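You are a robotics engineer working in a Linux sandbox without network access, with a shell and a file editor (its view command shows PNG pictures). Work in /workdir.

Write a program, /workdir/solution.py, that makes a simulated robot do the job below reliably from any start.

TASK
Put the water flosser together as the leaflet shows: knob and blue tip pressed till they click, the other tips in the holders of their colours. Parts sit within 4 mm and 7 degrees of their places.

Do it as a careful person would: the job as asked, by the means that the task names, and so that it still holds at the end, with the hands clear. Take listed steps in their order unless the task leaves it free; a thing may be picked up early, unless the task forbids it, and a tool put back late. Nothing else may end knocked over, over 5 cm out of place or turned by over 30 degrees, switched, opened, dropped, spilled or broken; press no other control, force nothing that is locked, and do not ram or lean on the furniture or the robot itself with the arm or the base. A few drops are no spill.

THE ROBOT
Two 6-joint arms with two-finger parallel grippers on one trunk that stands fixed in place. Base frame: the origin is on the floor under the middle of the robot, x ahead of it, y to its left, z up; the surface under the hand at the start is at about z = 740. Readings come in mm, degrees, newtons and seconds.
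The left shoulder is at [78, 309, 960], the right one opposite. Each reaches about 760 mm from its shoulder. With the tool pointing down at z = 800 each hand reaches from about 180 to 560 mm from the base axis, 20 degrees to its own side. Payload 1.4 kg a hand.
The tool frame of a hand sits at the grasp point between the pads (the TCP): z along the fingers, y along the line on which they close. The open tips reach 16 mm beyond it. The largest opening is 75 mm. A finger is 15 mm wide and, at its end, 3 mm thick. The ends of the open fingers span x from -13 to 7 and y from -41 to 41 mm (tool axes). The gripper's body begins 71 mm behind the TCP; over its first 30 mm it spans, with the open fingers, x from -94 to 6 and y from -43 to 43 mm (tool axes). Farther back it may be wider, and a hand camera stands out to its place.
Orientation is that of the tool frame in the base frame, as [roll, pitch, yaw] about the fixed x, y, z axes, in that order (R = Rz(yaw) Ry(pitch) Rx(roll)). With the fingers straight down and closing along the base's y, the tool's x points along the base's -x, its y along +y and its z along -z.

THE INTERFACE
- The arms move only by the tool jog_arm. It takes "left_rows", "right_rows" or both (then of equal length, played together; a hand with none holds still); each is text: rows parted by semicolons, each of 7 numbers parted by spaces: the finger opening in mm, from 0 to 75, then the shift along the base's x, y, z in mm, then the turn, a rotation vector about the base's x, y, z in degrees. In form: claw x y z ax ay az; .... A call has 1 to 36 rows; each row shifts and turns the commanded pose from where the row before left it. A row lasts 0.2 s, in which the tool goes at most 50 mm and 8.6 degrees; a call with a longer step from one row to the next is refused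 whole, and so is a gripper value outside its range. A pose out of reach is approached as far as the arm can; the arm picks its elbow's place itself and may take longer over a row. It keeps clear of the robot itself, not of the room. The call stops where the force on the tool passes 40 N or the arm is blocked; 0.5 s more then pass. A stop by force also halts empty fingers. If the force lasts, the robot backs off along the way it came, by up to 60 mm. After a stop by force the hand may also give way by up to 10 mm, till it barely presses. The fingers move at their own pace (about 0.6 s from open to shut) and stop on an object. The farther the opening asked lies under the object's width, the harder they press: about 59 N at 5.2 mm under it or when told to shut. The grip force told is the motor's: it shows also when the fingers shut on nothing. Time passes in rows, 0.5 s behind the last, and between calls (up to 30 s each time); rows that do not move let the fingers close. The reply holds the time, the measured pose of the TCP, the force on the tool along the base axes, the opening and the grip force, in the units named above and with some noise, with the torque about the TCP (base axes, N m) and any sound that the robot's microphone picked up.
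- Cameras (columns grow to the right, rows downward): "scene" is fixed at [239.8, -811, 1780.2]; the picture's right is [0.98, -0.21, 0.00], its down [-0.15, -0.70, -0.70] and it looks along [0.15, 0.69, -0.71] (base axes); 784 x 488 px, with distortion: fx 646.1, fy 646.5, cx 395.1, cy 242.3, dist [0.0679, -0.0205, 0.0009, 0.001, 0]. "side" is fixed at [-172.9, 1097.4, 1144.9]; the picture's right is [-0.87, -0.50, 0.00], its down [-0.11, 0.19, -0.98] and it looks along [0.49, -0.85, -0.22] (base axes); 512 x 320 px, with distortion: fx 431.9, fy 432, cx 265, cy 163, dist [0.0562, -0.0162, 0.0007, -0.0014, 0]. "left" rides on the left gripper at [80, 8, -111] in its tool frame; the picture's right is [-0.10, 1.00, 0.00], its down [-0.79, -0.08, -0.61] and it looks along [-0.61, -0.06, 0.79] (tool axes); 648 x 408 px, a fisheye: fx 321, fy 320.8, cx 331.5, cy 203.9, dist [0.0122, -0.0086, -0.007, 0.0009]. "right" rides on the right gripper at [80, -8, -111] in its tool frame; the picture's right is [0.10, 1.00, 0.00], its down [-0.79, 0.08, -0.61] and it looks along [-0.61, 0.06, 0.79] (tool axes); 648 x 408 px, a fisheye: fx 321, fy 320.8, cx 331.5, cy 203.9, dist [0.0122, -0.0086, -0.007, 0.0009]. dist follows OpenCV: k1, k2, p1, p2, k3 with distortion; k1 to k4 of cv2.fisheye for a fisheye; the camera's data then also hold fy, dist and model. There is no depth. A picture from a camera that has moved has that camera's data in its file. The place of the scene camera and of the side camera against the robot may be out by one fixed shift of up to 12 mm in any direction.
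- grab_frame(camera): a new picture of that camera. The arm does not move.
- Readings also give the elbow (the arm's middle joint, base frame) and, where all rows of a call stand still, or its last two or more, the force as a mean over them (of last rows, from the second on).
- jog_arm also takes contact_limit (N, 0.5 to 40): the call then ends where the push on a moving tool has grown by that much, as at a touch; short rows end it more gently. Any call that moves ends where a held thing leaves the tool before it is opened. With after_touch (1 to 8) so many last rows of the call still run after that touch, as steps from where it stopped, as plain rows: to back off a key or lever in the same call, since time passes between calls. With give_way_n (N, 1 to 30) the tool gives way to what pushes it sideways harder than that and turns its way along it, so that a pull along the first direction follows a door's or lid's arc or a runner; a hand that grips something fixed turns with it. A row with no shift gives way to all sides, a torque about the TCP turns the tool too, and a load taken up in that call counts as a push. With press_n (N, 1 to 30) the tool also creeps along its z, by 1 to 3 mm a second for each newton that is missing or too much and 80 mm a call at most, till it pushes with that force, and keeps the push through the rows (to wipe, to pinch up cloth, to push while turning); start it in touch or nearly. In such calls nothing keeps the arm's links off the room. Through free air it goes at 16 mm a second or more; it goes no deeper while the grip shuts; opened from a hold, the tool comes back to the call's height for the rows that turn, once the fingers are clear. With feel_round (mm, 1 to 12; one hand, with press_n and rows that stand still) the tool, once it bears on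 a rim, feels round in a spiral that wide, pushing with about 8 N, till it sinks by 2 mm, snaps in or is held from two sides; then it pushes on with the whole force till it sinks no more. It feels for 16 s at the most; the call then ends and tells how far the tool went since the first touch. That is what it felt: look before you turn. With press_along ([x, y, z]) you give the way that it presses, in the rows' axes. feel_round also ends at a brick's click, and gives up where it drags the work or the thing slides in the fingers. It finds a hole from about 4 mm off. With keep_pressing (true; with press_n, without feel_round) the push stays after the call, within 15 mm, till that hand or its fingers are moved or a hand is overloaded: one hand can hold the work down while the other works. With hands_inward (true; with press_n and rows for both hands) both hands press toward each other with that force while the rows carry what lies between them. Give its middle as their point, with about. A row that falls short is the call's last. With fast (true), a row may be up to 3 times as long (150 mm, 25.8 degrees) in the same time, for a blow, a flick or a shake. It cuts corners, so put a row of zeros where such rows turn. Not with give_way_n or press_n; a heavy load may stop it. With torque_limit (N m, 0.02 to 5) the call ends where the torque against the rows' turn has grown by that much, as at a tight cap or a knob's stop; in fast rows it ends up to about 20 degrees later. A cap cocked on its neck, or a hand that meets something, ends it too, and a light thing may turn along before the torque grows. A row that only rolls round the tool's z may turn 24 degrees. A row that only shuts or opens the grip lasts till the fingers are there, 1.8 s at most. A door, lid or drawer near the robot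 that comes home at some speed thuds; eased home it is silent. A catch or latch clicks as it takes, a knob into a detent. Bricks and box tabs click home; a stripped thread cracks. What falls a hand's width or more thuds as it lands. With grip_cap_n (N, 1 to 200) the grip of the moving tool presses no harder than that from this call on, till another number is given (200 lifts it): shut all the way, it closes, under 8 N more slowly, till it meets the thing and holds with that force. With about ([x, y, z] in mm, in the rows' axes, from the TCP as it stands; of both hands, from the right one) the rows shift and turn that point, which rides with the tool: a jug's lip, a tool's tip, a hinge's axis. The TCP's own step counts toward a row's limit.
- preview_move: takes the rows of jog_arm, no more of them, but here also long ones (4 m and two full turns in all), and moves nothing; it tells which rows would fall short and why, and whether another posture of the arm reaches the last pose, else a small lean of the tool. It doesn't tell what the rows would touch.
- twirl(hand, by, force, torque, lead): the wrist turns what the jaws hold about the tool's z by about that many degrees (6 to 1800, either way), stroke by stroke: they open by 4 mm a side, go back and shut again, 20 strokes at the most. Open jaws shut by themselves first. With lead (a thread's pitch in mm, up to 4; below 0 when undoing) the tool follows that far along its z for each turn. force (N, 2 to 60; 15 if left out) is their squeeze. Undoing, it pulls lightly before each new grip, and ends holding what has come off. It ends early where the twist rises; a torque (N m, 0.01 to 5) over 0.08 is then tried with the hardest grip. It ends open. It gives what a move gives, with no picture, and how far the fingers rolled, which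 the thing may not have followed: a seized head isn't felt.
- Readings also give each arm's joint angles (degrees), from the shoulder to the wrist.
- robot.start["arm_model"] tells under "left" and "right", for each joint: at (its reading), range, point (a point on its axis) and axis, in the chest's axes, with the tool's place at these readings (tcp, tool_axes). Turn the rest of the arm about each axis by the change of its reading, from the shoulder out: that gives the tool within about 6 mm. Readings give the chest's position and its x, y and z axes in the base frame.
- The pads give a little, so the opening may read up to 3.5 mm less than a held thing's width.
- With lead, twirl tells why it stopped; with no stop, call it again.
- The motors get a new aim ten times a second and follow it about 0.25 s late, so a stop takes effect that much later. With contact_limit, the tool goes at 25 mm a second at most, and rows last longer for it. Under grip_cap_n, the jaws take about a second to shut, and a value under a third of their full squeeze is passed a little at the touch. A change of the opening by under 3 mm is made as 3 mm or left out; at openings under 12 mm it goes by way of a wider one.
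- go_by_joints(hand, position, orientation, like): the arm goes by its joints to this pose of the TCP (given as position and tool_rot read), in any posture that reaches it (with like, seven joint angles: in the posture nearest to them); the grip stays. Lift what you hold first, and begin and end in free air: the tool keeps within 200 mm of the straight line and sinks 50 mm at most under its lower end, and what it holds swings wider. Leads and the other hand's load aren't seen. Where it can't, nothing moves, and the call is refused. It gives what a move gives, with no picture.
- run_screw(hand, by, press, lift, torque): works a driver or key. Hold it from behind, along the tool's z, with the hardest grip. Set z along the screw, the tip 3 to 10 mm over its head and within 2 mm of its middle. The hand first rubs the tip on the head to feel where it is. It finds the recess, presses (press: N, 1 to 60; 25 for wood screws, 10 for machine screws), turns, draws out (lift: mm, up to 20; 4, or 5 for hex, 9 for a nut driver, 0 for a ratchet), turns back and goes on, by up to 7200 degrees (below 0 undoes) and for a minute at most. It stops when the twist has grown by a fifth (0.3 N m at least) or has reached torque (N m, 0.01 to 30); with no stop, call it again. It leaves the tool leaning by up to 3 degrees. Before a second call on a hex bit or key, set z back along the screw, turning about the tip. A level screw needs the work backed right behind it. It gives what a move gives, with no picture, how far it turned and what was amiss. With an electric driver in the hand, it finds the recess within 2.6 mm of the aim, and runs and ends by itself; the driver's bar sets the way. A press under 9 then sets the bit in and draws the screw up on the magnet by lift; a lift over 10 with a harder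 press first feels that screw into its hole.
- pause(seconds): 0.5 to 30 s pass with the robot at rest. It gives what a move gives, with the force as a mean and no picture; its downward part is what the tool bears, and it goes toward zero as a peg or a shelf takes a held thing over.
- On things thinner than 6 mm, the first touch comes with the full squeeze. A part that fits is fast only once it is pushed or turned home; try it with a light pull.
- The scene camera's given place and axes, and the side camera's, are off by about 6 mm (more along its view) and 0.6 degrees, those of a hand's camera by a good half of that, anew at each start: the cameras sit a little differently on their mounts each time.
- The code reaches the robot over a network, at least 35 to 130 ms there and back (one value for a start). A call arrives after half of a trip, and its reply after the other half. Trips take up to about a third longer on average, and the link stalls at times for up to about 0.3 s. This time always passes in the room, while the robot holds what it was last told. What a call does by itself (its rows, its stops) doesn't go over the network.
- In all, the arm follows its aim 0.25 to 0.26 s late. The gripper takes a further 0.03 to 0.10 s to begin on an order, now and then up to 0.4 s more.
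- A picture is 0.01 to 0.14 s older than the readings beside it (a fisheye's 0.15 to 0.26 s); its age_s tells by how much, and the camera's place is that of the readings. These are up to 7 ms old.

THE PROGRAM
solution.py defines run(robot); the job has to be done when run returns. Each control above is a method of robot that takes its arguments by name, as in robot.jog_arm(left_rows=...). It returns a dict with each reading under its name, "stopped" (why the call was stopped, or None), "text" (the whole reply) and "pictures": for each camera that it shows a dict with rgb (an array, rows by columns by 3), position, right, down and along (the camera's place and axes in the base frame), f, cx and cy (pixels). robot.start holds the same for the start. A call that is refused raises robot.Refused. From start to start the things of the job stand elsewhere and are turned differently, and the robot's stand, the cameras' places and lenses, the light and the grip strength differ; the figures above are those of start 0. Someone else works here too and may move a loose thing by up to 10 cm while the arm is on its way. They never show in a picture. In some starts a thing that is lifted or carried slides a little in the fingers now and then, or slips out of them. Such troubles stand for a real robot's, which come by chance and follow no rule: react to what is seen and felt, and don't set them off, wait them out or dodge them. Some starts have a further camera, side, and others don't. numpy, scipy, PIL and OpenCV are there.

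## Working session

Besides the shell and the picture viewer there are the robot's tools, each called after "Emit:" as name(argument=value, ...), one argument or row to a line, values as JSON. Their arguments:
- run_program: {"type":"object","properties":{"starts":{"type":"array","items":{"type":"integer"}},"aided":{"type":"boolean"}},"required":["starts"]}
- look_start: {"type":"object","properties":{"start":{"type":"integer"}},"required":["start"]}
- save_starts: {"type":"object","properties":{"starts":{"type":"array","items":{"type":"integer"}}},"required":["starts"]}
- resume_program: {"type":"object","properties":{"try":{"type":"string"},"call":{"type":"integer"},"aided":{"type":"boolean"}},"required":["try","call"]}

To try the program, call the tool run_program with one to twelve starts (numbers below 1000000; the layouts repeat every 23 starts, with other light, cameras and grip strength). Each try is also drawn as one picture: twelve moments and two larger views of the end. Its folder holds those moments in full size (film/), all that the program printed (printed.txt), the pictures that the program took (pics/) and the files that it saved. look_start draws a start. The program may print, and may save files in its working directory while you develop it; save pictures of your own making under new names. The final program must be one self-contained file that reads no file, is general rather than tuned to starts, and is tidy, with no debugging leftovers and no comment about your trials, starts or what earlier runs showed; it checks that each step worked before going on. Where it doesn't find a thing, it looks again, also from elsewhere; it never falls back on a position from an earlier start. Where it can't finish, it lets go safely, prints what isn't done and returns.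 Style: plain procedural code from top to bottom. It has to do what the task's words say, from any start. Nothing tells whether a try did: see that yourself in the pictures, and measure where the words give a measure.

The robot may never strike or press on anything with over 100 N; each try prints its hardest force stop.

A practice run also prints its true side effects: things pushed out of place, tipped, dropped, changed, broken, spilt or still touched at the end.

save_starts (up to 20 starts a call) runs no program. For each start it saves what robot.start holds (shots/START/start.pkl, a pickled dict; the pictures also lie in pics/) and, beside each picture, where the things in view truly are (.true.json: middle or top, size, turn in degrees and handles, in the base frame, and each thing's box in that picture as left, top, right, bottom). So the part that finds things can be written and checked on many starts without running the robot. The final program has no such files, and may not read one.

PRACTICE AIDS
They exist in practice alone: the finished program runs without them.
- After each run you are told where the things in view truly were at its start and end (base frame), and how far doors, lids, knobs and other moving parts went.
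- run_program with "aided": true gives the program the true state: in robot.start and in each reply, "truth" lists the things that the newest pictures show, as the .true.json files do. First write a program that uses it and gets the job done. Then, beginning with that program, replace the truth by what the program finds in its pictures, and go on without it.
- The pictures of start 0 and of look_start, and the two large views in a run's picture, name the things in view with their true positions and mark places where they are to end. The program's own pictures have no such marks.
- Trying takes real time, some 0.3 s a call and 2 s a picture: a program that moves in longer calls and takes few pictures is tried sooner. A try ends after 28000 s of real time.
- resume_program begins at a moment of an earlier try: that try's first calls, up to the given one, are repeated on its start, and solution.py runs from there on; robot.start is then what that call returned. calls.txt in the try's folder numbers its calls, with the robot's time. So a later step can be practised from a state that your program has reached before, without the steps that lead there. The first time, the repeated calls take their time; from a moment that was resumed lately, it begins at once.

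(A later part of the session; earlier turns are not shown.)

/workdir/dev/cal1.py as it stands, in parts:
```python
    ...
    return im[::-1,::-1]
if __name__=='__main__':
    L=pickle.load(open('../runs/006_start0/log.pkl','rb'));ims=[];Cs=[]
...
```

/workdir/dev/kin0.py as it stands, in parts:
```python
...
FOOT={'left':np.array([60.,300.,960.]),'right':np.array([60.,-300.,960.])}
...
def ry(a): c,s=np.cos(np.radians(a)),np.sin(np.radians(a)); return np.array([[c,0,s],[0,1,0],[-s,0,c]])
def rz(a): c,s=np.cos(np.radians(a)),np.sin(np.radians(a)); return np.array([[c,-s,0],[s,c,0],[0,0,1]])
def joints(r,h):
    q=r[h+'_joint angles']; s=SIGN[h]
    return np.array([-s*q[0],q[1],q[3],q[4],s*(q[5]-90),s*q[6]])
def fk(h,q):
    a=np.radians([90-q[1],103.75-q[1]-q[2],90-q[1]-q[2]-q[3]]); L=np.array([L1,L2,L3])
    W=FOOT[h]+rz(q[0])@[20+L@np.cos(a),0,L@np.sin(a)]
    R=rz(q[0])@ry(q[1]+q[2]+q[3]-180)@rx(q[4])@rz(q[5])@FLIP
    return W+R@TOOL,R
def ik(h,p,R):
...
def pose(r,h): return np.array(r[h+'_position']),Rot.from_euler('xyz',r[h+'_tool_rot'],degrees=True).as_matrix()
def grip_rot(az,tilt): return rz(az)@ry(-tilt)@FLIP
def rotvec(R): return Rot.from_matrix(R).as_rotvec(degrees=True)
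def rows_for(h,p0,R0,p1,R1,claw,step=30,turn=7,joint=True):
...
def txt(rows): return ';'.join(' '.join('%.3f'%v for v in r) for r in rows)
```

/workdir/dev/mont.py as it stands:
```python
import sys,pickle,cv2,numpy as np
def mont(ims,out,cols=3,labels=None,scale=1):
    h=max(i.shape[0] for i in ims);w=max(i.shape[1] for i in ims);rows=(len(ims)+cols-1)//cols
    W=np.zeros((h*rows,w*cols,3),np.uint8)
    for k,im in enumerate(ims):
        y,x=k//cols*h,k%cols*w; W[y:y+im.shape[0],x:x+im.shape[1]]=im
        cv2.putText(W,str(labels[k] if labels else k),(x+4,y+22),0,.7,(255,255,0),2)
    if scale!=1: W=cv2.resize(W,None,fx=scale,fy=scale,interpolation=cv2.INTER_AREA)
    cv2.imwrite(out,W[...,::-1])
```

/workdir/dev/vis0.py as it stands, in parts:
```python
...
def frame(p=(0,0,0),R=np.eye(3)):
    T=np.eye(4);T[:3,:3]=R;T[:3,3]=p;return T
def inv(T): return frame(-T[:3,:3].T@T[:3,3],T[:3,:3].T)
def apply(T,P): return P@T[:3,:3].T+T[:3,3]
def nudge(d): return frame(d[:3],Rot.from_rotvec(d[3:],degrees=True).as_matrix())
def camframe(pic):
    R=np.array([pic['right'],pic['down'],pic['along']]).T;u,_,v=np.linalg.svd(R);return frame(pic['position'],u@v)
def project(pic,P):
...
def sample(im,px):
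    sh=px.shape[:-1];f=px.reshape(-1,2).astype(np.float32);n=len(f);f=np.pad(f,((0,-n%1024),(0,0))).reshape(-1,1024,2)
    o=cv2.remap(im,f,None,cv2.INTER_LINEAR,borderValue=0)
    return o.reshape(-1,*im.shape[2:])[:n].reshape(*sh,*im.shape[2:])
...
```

View /tmp/a.png

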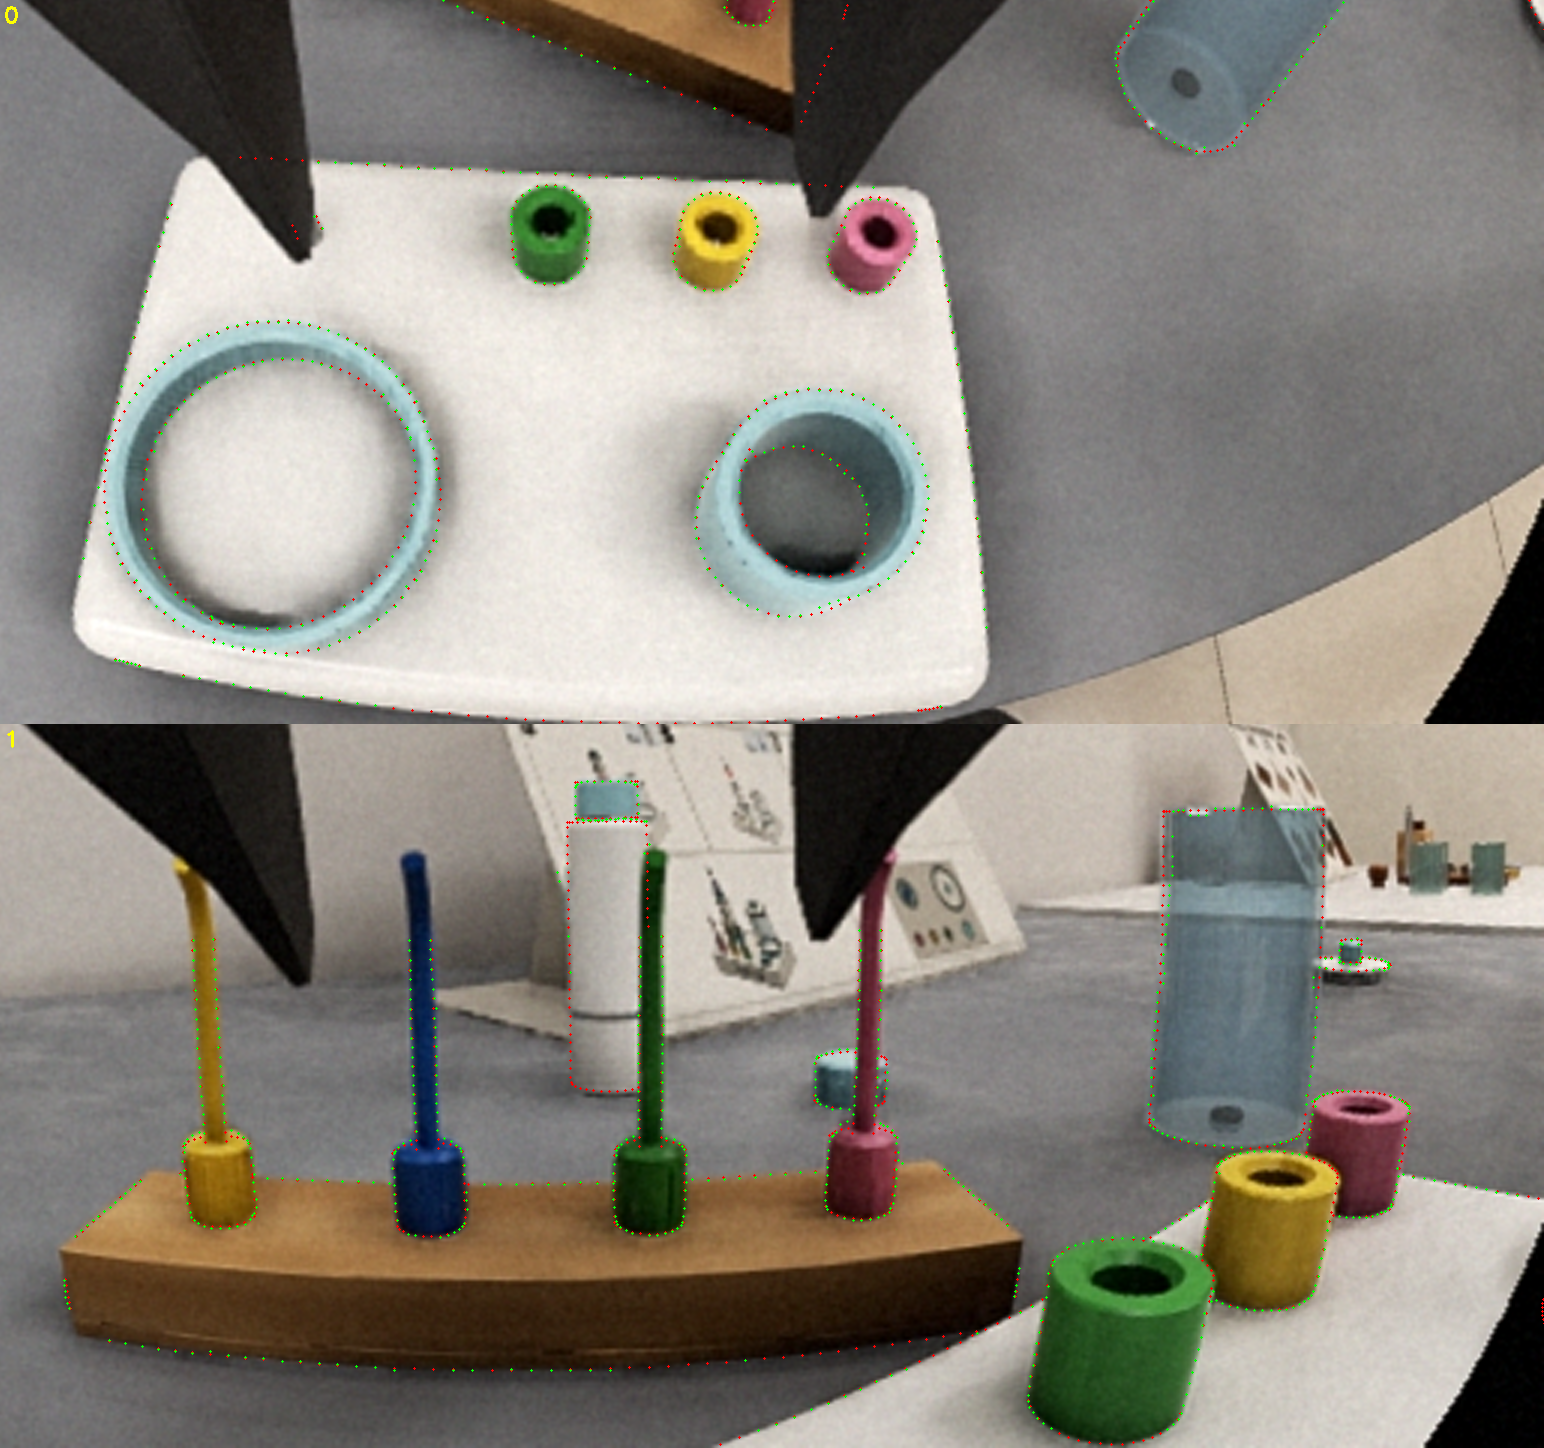

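```bash
cd /workdir/dev; cat > cal3.py <<'E'
from vis0 import *
from scipy.optimize import least_squares
np.set_printoptions(precision=2)
L=pickle.load(open('../runs/006_start0/log.pkl','rb'));Cs,use,M=pickle.load(open('Cs2.pkl','rb'))
use=[i for i in use if i<27 and i not in (19,20,23)];h='left'
Q=[];MT=[];DQ=[]
for i in use:
    c,r,x,cmd=L[i];T=frame(*pose(r,h));MT.append(inv(T)@camframe(x['pictures'][c]))
mt=frame(np.mean([m[:3,3] for m in MT],0),Rot.from_matrix([m[:3,:3] for m in MT]).mean().as_matrix());print(mt,np.std([m[:3,3] for m in MT],0))
for i in use:
    c,r,x,cmd=L[i];T=camframe(x['pictures'][c])@inv(mt);Q.append(ik(h,T[:3,3],T[:3,:3]));DQ.append(ik(h,*cmd)-Q[-1])
def grav(q):
    a=np.radians([90-q[1],103.75-q[1]-q[2],90-q[1]-q[2]-q[3]]);p,R=fk(h,q);e=rz(q[0])[:,0];z=R[:,2]@e
    g4=.07*np.cos(a[2])+.06*z; g3=g4+.252*np.cos(a[1])*1.3; g2=g3+.264*np.cos(a[0])*2.2
    ax5=rz(q[0])@ry(q[1]+q[2]+q[3]-180)@[1,0,0]; g5=np.cross(.06*R[:,2],[0,0,-1])@ax5
    return np.array([0,g2,g3,g4,g5,0])
def model(x,k,mode):
    q=Q[k]+x[:6]
    if mode>=1: q=q+x[12:18]*grav(Q[k])
    if mode>=2: q=q+x[18:24]*np.sign(DQ[k])
    if mode>=3: q=q+x[24:30]*np.sign(grav(Q[k]))
    return frame(*fk(h,q))@mt@nudge(x[6:12])
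for mode in range(4):
    def res(x):
        o=[]
        for k,i in enumerate(use):
            d=inv(model(x,k,mode))@Cs[i];o.append(np.r_[d[:3,3],rotvec(d[:3,:3])*4])
        return np.r_[np.concatenate(o),x[:6]/3,x[6:9]/3,x[9:12]/.35,x[12:]/5]
    f=least_squares(res,np.zeros(30));print(mode,f.x.reshape(-1,6),f.fun[:6*len(use)].reshape(-1,6).std(0)/[1,1,1,4,4,4])
for k,i in enumerate(use):
    T=Cs[i]@inv(mt@nudge(f.x[6:12]));print(i,Q[k].round(0),ik(h,T[:3,3],T[:3,:3])-Q[k],DQ[k].round(1),grav(Q[k])[1:5])
E
python3 cal3.py
```

```text
[[  -0.1    -0.79   -0.61   80.86]
 [   1.     -0.08   -0.06    8.29]
 [   0.     -0.61    0.79 -110.76]
 [   0.      0.      0.      1.  ]] [0.31 0.25 0.25]
0 [[ 0.05  1.23 -1.74  2.83  0.22  2.4 ]
 [ 0.97 -0.55  8.22 -0.37  0.57  0.37]
 [ 0.    0.    0.    0.    0.    0.  ]
 [ 0.    0.    0.    0.    0.    0.  ]
 [ 0.    0.    0.    0.    0.    0.  ]] [2.81 2.83 1.48 0.24 0.21 0.24]
1 [[ 0.06  1.93 -3.24  2.73  0.21  2.38]
 [ 0.9  -0.51  8.31 -0.36  0.57  0.38]
 [ 0.   -1.37  4.47  1.84 -4.87  0.  ]
 [ 0.    0.    0.    0.    0.    0.  ]
 [ 0.    0.    0.    0.    0.    0.  ]] [2.65 2.21 1.62 0.26 0.21 0.25]
2 [[ 0.01  1.88 -3.65  2.65  0.22  2.47]
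 [ 0.81 -0.07  7.41 -0.38  0.55  0.36]
 [ 0.   -0.85  5.48  0.75 -0.63 -0.  ]
 [-0.3  -0.1   0.14  0.13 -0.02 -0.12]
 [ 0.    0.    0.    0.    0.    0.  ]] [2.13 1.83 1.54 0.25 0.22 0.3 ]
3 [[-0.    0.5  -0.99  2.63  0.29  2.48]
 [ 0.81 -0.1   7.35 -0.35  0.53  0.34]
 [-0.   -0.86  5.77  2.6   0.77  0.  ]
 [-0.3  -0.09  0.14  0.16 -0.04 -0.12]
 [ 0.    1.38 -2.75 -0.11 -0.09  0.  ]] [2.14 1.82 1.49 0.25 0.24 0.29]
0 [  6.  15. 101.  64.  -1.  -7.] [-0.03  1.58 -2.27  2.86  0.04  2.59] [ 0.1 -0.5  1.  -0.5  0.7  0.6] [ 0.47  0.32 -0.    0.  ]
1 [  6.  18. 111.  51.  -1.  -7.] [ 0.04  1.41 -2.25  2.95 -0.06  2.49] [ 0.1  0.7  0.4 -0.5  0.7  0.5] [0.48 0.3  0.   0.  ]
2 [ 12.  18. 112.  51.  -1.  27.] [-0.64  1.53 -2.33  3.    0.01  2.83] [ 0.1 -0.4  0.8 -0.6  0.6  1. ] [ 0.47  0.29 -0.    0.  ]
3 [ 15.  15. 117.  49.  -1.  63.] [-0.87  1.54 -2.18  2.9   0.04  3.03] [ 0.1 -1.4  0.7 -0.4  0.6  1.2] [ 0.43  0.29 -0.    0.  ]
4 [  2.  15. 115.  49.  -1. -41.] [ 0.15  1.58 -2.41  2.87  0.13  2.63] [-0.4  0.8 -0.9  0.5  0.5 -0.9] [0.45 0.29 0.   0.  ]
5 [ -1.  12. 120.  49.  -1. -78.] [ 0.31  1.92 -2.64  3.2   0.18  2.38] [-0.2 -1.3  0.8 -0.6  0.6 -1.2] [ 0.41  0.28 -0.    0.  ]
6 [  9.  -7. 143.  21.  -3. -10.] [-0.59  1.75 -1.33  1.88  0.47  2.9 ] [ 0.4 -1.   0.9 -0.8 -0.6  1.1] [0.26 0.33 0.05 0.  ]
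7 [ -1. -12. 146.  21.  14.  27.] [-0.08  1.94 -1.32  1.76  0.28  2.6 ] [-0.5 -0.8  1.1 -0.8  1.2  1.1] [ 0.22  0.34  0.06 -0.01]
8 [ 21.  -9. 143.  26. -22. -46.] [-0.82  1.58 -1.12  1.52  0.4   3.39] [ 0.1  0.7 -1.1  0.4 -0.5 -0.6] [0.24 0.33 0.04 0.02]
9 [ 15. -33. 160.  15. -10. -12.] [-0.77  2.65 -0.42 -0.08  0.72  3.34] [-0.7 -0.6  0.9 -0.9  0.9  0.9] [0.07 0.38 0.08 0.01]
10 [ 6. 35. 89. 70.  1. -6.] [ 0.05  1.83 -3.51  3.56 -0.07  2.47] [-0.4  1.1 -1.2  0.9  0.6  0.7] [ 0.61  0.28 -0.03 -0.  ]
11 [  4.  13. 112.  24.  -2.  -4.] [ 0.06  1.57 -2.25  3.28  0.42  2.48] [-0.6  1.1  0.6 -1.1 -0.3  1. ] [0.5  0.37 0.07 0.  ]
12 [  9.  20. 107.  28. -18. -35.] [-0.31  1.53 -2.3   3.21  0.42  2.73] [ 0.4  1.3 -1.4  0.7 -1.1 -0.9] [0.55 0.35 0.05 0.02]
13 [ 20.  16. 133. -10. -38. -35.] [-0.68  1.49 -1.52  2.17  0.69  3.22] [ 0.3 -1.1  0.8 -1.4 -1.2  0.8] [0.47 0.31 0.08 0.03]
14 [ -7.  11. 143. -25.  21.  15.] [ 0.19  1.69 -1.69  2.56  0.17  2.2 ] [-0.2 -1.4  0.6 -0.7  0.6  0.8] [ 0.42  0.3   0.1  -0.01]
15 [-12.  20. 115.  19.  38.  53.] [ 0.18  1.41 -2.05  2.87  0.31  2.11] [-0.5  1.2 -1.3  1.4  1.2  1.1] [ 0.53  0.33  0.05 -0.03]
16 [  5.  30.  83.  53.  -8. -33.] [-0.23  1.73 -2.97  3.59  0.39  2.64] [ 0.3  1.4 -1.4  0.9 -0.7 -0.9] [0.65 0.35 0.03 0.01]
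21 [-15.  39.  84.  34.  -3.  -5.] [ 0.47  1.34 -2.16  3.03  0.41  1.91] [-0.3  1.1 -1.  -1.2  0.7  0.8] [0.73 0.36 0.05 0.  ]
24 [-27.  49.  46.  83.  -1.   2.] [ 0.42  1.69 -2.94  2.89  0.94  2.11] [-0.1  1.4 -0.9  0.3  0.6  0.6] [0.77 0.33 0.   0.  ]
25 [-28.  13. 112.  26.   1.   2.] [ 0.73  1.31 -0.95  1.95  0.5   1.6 ] [-0.5 -1.7  0.9 -0.7  0.7  0.7] [ 0.5   0.37  0.06 -0.  ]
26 [-29.  -0. 142. -10.   3.   2.] [ 1.12  1.81 -1.11  1.91 -0.17  1.35] [-0.4 -1.2  1.  -1.   0.5  0.3] [ 0.36  0.36  0.1  -0.  ]
```

```bash
cd /workdir/dev; cat >> cal3.py <<'E'
print('----')
from itertools import product
def model(x,k,on):
    q=Q[k]+x[:6]+on[0]*x[12:18]*grav(Q[k])+on[1]*x[18:24]*np.sign(DQ[k])+on[3]*x[30:36]*np.radians(Q[k]-np.mean(Q,0))
    F=frame(FOOT[h])
    return F@nudge(on[2]*x[24:30])@inv(F)@frame(*fk(h,q))@mt@nudge(x[6:12])
for on in ((0,0,1,0),(1,0,1,0),(1,1,1,0),(0,0,0,1),(1,1,0,1),(1,1,1,1)):
    def res(x):
        o=[]
        for k,i in enumerate(use):
            d=inv(model(x,k,on))@Cs[i];o.append(np.r_[d[:3,3],rotvec(d[:3,:3])*4])
        return np.r_[np.concatenate(o),x[:6]/3,x[6:9]/3,x[9:12]/.35,x[12:]/10]
    f=least_squares(res,np.zeros(36));print(on,f.fun[:6*len(use)].reshape(-1,6).std(0)/[1,1,1,4,4,4]);print(f.x.reshape(-1,6))
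E
python3 cal3.py | sed -n '/----/,$p'
```

```text
----
(0, 0, 1, 0) [0.76 1.05 0.37 0.29 0.12 0.13]
[[ 0.    0.67  0.5   2.23  0.23  2.46]
 [ 0.9   0.19  5.29 -0.36  0.48  0.3 ]
 [-0.   -0.    0.    0.   -0.   -0.  ]
 [-0.    0.   -0.   -0.   -0.    0.  ]
 [10.81 -0.26 -1.98  0.15 -1.1   0.04]
 [ 0.    0.    0.    0.    0.    0.  ]]
(1, 0, 1, 0) [0.68 1.   0.31 0.2  0.11 0.15]
[[ 0.    0.57  0.4   2.38  0.28  2.44]
 [ 0.92 -0.72  6.09 -0.48  0.46  0.28]
 [-0.    0.2  -0.25  5.49  8.44  0.  ]
 [ 0.   -0.   -0.    0.   -0.    0.  ]
 [10.89 -0.42 -1.95  0.11 -1.18  0.05]
 [ 0.    0.    0.    0.    0.    0.  ]]
(1, 1, 1, 0) [0.55 0.82 0.28 0.18 0.08 0.12]
[[-0.    0.74 -0.1   2.52  0.44  2.52]
 [ 0.98 -0.2   5.74 -0.5   0.43  0.25]
 [-0.    0.43  0.55  4.29  7.8  -0.  ]
 [-0.15 -0.08 -0.01 -0.05 -0.14 -0.09]
 [10.1  -0.36 -2.94  0.06 -1.32 -0.02]
 [ 0.    0.    0.    0.    0.    0.  ]]
(0, 0, 0, 1) [1.57 1.86 1.48 0.25 0.26 0.35]
[[ 0.02  1.42 -2.17  2.96  0.23  2.44]
 [ 0.66 -1.54  7.62 -0.28  0.54  0.35]
 [ 0.   -0.   -0.    0.    0.    0.  ]
 [-0.    0.    0.   -0.   -0.   -0.  ]
 [ 0.    0.    0.   -0.    0.   -0.  ]
 [-1.34  0.18  0.84 -0.01 -0.02 -0.21]]
(1, 1, 0, 1) [1.42 1.24 1.59 0.21 0.23 0.34]
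[[-0.01  2.31 -5.31  3.42  0.24  2.51]
 [ 0.82 -1.62  8.29 -0.3   0.55  0.35]
 [ 0.   -2.19  9.63 -8.37 -2.22 -0.  ]
 [-0.09 -0.14  0.06  0.14 -0.04 -0.11]
 [ 0.    0.    0.   -0.    0.    0.  ]
 [-1.12  1.81  0.85 -0.54 -0.15 -0.1 ]]
(1, 1, 1, 1) [0.54 0.75 0.28 0.14 0.08 0.12]
[[-0.    0.97 -1.09  3.09  0.45  2.51]
 [ 0.98 -0.27  5.95 -0.47  0.42  0.25]
 [ 0.   -0.17  2.81 -3.87  0.35  0.  ]
 [-0.14 -0.08 -0.01 -0.02 -0.12 -0.08]
 [ 9.59 -0.36 -3.86  0.05 -1.33 -0.01]
 [-0.09  0.39  0.02 -0.69 -0.45 -0.03]]
```

```bash
cd /workdir/dev; cat > e4.py <<'E'
LOG=[]
def run(robot):
    r=robot.start
    cmd={h:pose(r,h) for h in ('left','right')}
    def go(h,p,R,claw=75,**k):
        nonlocal r
        p=np.array(p,float)
        if ik(h,p+[8,0,0],R) is None: print('unreach',p); return False
        rows=rows_for(h,*cmd[h],p,R,claw,**k)
        for i in range(0,len(rows),36): r=robot.jog_arm(**{h+'_rows':txt(rows[i:i+36])})
        cmd[h]=(p,R)
        if r['stopped']: print(r['stopped'])
        print(h,joints(r,h),pose(r,h)[0]-p)
        return True
    def shot(*cs):
        r2=robot.pause(seconds=0.5)
        for c in cs: LOG.append((c,r2,robot.grab_frame(camera=c)))
    go('right',[400,-250,1000],grip_rot(20,30))
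    go('right',[420,-140,1030],grip_rot(85,68))
    for az,t,w,p in ((0,0,75,[376,130,905]),(-90,0,75,[420,174,905]),(-90,0,20,[420,174,905]),(65,0,75,[401,90,905]),(-45,0,20,[389,161,905]),(0,0,20,[376,130,905]),(-25,40,20,[500,90,950])):
        go('left',p,grip_rot(az,t),w); shot('right','scene')
    go('left',[300,350,970],grip_rot(0,0))
    go('right',[400,-250,1000],grip_rot(20,30))
    go('right',[330,-200,930],grip_rot(60,0)); shot('right')
    go('right',[330,-200,930],grip_rot(110,0)); shot('right')
    pickle.dump(LOG,open('log.pkl','wb'))
E
cat kin0.py e4.py > ../solution.py
```

```text
(no output)
```

Emit:
run_program(
  starts=[10],
  aided=true,
)

```text
start 10: the program ran to its end; ended at 48 s after 38 calls; force stops 0; side effects: none; picture: runs/008_start10/film.png
truly, at the start (base frame, mm): flosser base middle [634.0, -6.0, 774.0], turned -72.0 degrees; flosser tank middle [468.0, -267.0, 792.0], turned -159.0 degrees; flosser tank lid middle [639.0, -193.0, 752.0], turned -63.0 degrees; flosser wand middle [486.0, 399.0, 799.0], turned 129.0 degrees; pink flosser tip middle [471.0, 135.0, 792.0], turned -99.0 degrees; yellow flosser tip middle [492.0, 269.0, 792.0], turned -99.0 degrees; green flosser tip middle [478.0, 180.0, 792.0], turned -99.0 degrees; pressure knob middle [472.0, -120.0, 748.0], turned -58.0 degrees; blue flosser tip middle [485.0, 224.0, 792.0], turned -99.0 degrees; tip block middle [483.0, 202.0, 750.0], turned -99.0 degrees
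truly, at the end (base frame, mm): flosser base middle [634.0, -6.0, 774.0], turned -72.0 degrees; flosser tank middle [468.0, -267.0, 792.0], turned -159.0 degrees; flosser tank lid middle [639.0, -193.0, 752.0], turned -63.0 degrees; flosser wand middle [486.0, 399.0, 799.0], turned 129.0 degrees; pink flosser tip middle [471.0, 135.0, 792.0], turned -99.0 degrees; yellow flosser tip middle [492.0, 269.0, 792.0], turned -99.0 degrees; green flosser tip middle [478.0, 180.0, 792.0], turned -99.0 degrees; pressure knob middle [472.0, -120.0, 748.0], turned -58.0 degrees; blue flosser tip middle [485.0, 224.0, 792.0], turned -99.0 degrees; tip block middle [483.0, 202.0, 750.0], turned -99.0 degrees
right [  5.9  -0.9 103.3  50.3   6.3  13.1] [-2.6 -6.6 -3.3]
right [ 4.2  9.8 97.8 50.7 64.8 66.1] [-3.8  0.  -1.6]
left [-24.8  28.5  85.1  67.1  -0.3  23.3] [-4.3  6.3  4.3]
left [-25.   28.5  84.9  66.6  -0.2 -62.5] [-4.4  2.1  4.4]
left [-25.   28.5  84.9  66.5  -0.2 -64.2] [-2.9  2.2  4.4]
left [-25.1  28.6  84.8  66.3  -0.3  88.3] [-2.4  1.9  4.7]
left [-25.1  28.6  84.8  66.3  -0.2 -17.5] [-2.9 -0.2  4.1]
left [-25.1  28.6  84.8  66.2  -0.3  23.1] [-1.3  2.5  4. ]
left [-25.4  23.3  90.9  28.7   0.    2.2] [ -5.    1.9 -11.3]
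left [  9.5   4.9 102.   71.9   0.   -9.1] [11.4 -0.8 -2.2]
right [  6.   -1.  103.5  49.1   8.6  13.6] [ 0.7  0.4 -2.1]
right [ 25.   11.4 103.4  64.5   0.9  33.3] [-2.   1.1 -0.7]
right [ 28.5   6.5 109.7  64.8   0.6  79.1] [-0.7 -0.9 -2.8]
```

```bash
cd /workdir/dev; cat > hv.py <<'E'
from vis0 import *
from mont import mont
L=pickle.load(open('../runs/008_start10/log.pkl','rb'))
def ortho(k,a,b,off=(0,0,0),s=2):
    c,r,x=L[k];pic=x['pictures'][c];T=frame(*pose(r,'left'));A=inv(camframe(pic))@T
    U,V=np.meshgrid(np.arange(-150*s,150*s)/s,np.arange(-330*s,40*s)/s)
    P=U[...,None]*np.array(a)+V[...,None]*np.array(b)+off
    im=sample(pic['rgb'],project(pic,apply(A,P)));im=(255*(im/255.)**.55).astype(np.uint8).copy()
    for u in range(-140,150,20):
        cv2.line(im,((u+150)*s,0),((u+150)*s,370*s),(255,0,0) if u==0 else (90,160,255),1);cv2.putText(im,str(u),((u+150)*s-12,370*s-4),0,.35,(0,0,0),1)
    for v in range(-320,40,20):
        cv2.line(im,(0,(v+330)*s),(300*s,(v+330)*s),(255,0,0) if v==0 else (90,160,255),1);cv2.putText(im,str(v),(2,(v+330)*s),0,.35,(0,0,0),1)
    return im
if __name__=='__main__':
    mont([ortho(0,(1,0,0),(0,0,1)),ortho(10,(1,0,0),(0,0,1)),ortho(12,(1,0,0),(0,0,1)),ortho(2,(0,1,0),(0,0,1),(-44,0,0)),ortho(4,(0,1,0),(0,0,1),(-44,0,0)),ortho(6,(0,1,0),(0,0,1),(-44,0,0))],'/tmp/a.png')
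    mont([L[k][2]['pictures']['right']['rgb'][::-1,::-1] for k in (0,2,6,12,14,15)],'/tmp/b.png')
E
python3 hv.py
```

```text
(no output)
```

View /tmp/a.png

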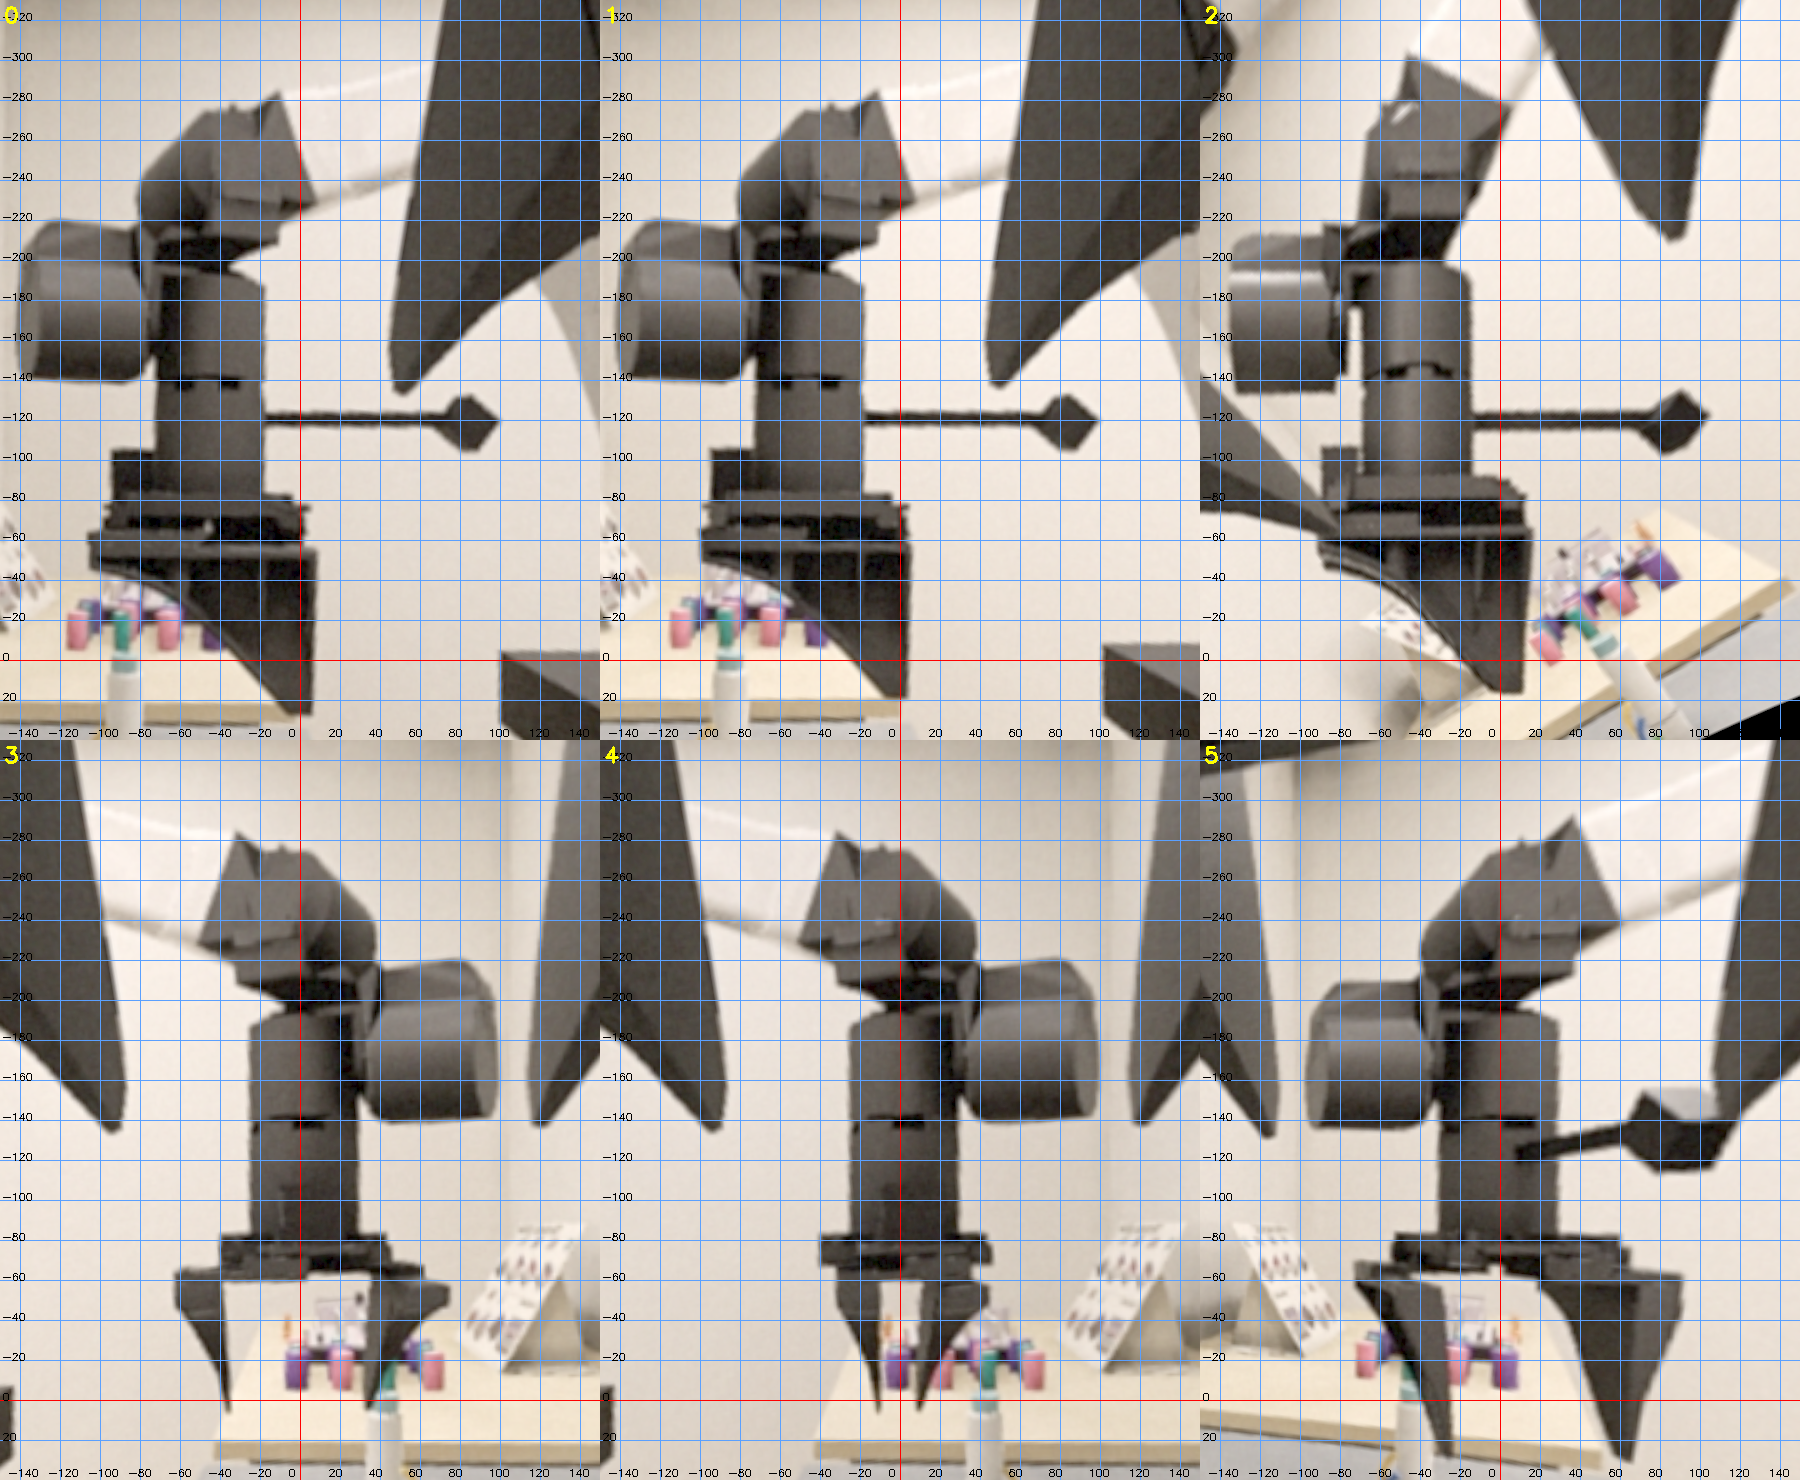

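View /tmp/b.png

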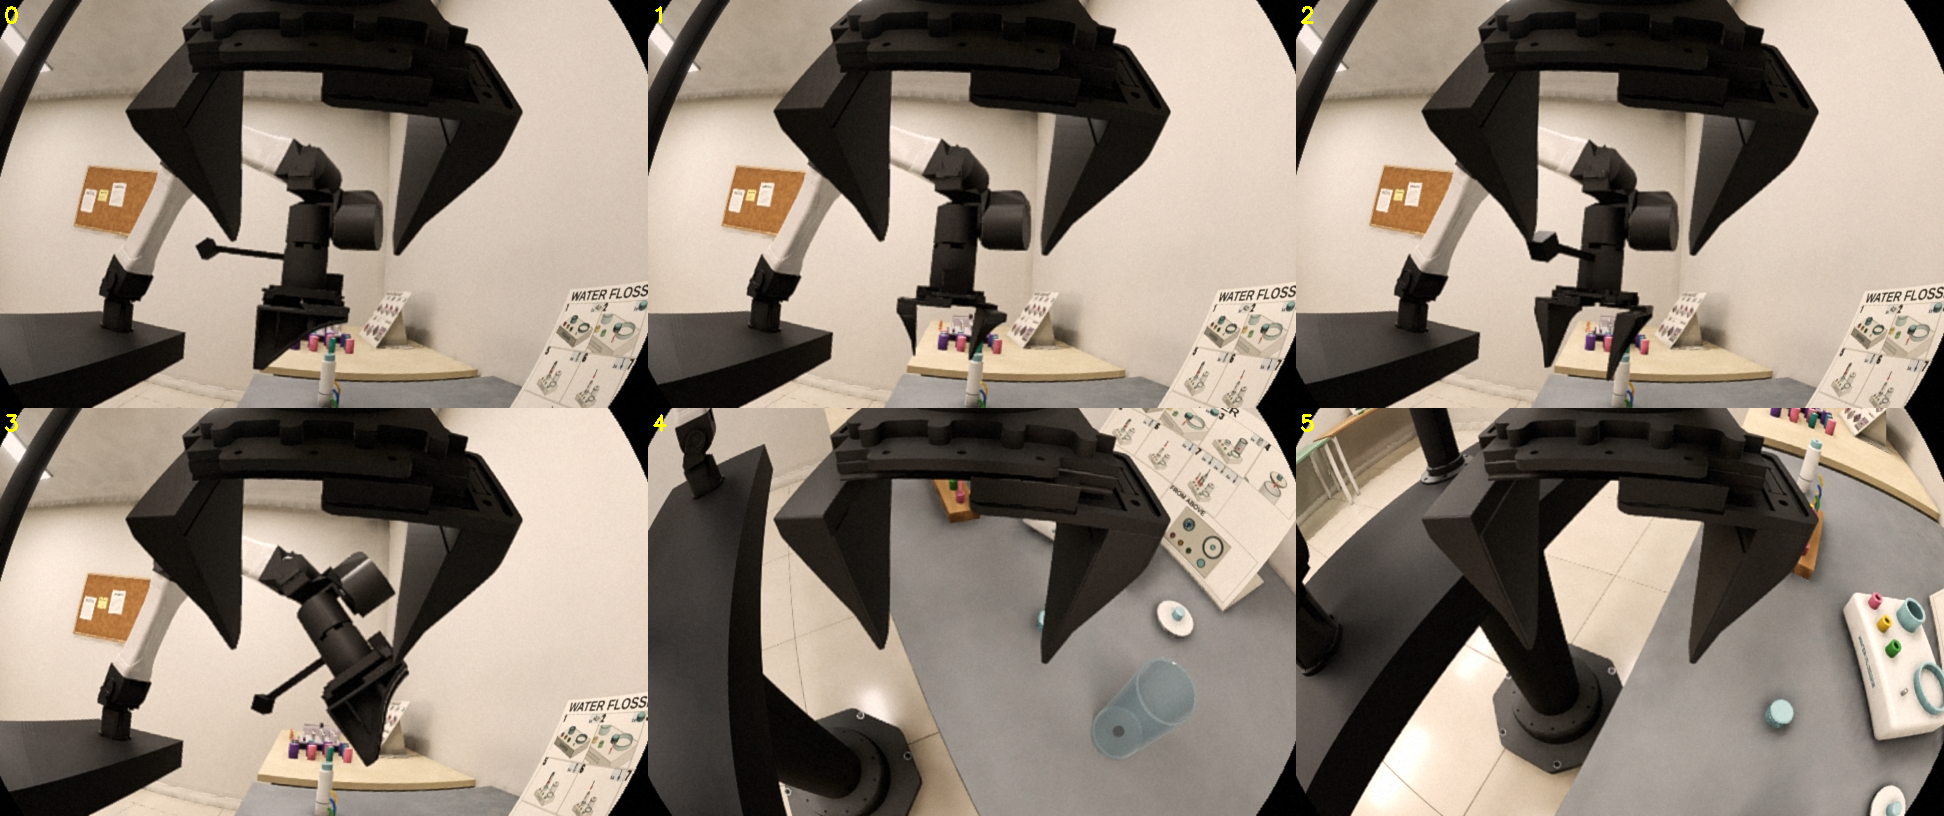

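```bash
cd /workdir/dev; cat > top.py <<'E'
from vis0 import *
from mont import mont
ims=[];sl=[]
for s in range(23):
    pic=pickle.load(open(f'../shots/{s}/start.pkl','rb'))['pictures']['scene'];A=inv(camframe(pic))
    X,Y=np.meshgrid(np.arange(1050,100,-3.),np.arange(700,-700,-3.),indexing='ij')
    im=sample(pic['rgb'],project(pic,apply(A,np.dstack([X,Y,0*X+740])))).copy()
    for x in range(200,1001,100): cv2.line(im,(0,int((1050-x)/3)),(500,int((1050-x)/3)),(255,0,0) if x==200 else (255,255,0),1) if x in (200,300,700) else 0
    for y in (-500,0,500): cv2.line(im,(int((700-y)/3),0),(int((700-y)/3),400),(255,255,0),1)
    ims.append(im)
    if s in (3,8,18,19):
        im=pic['rgb'].copy();im=(255*(im/255.)**.5).astype(np.uint8)
        for z in (893,833):
            c=np.array([[150,400,z],[150,-400,z],[-130,-400,z],[-130,400,z],[150,400,z]]);P=np.concatenate([np.linspace(c[i],c[i+1],60) for i in range(4)])
            for p in project(pic,apply(A,P)): cv2.circle(im,tuple(p.round().astype(int)),1,(255,0,0),-1)
        sl.append(im)
mont(ims,'/tmp/a.png',cols=5,scale=.8);mont(sl,'/tmp/b.png',cols=2)
E
python3 top.py
```

```text
(no output)
```

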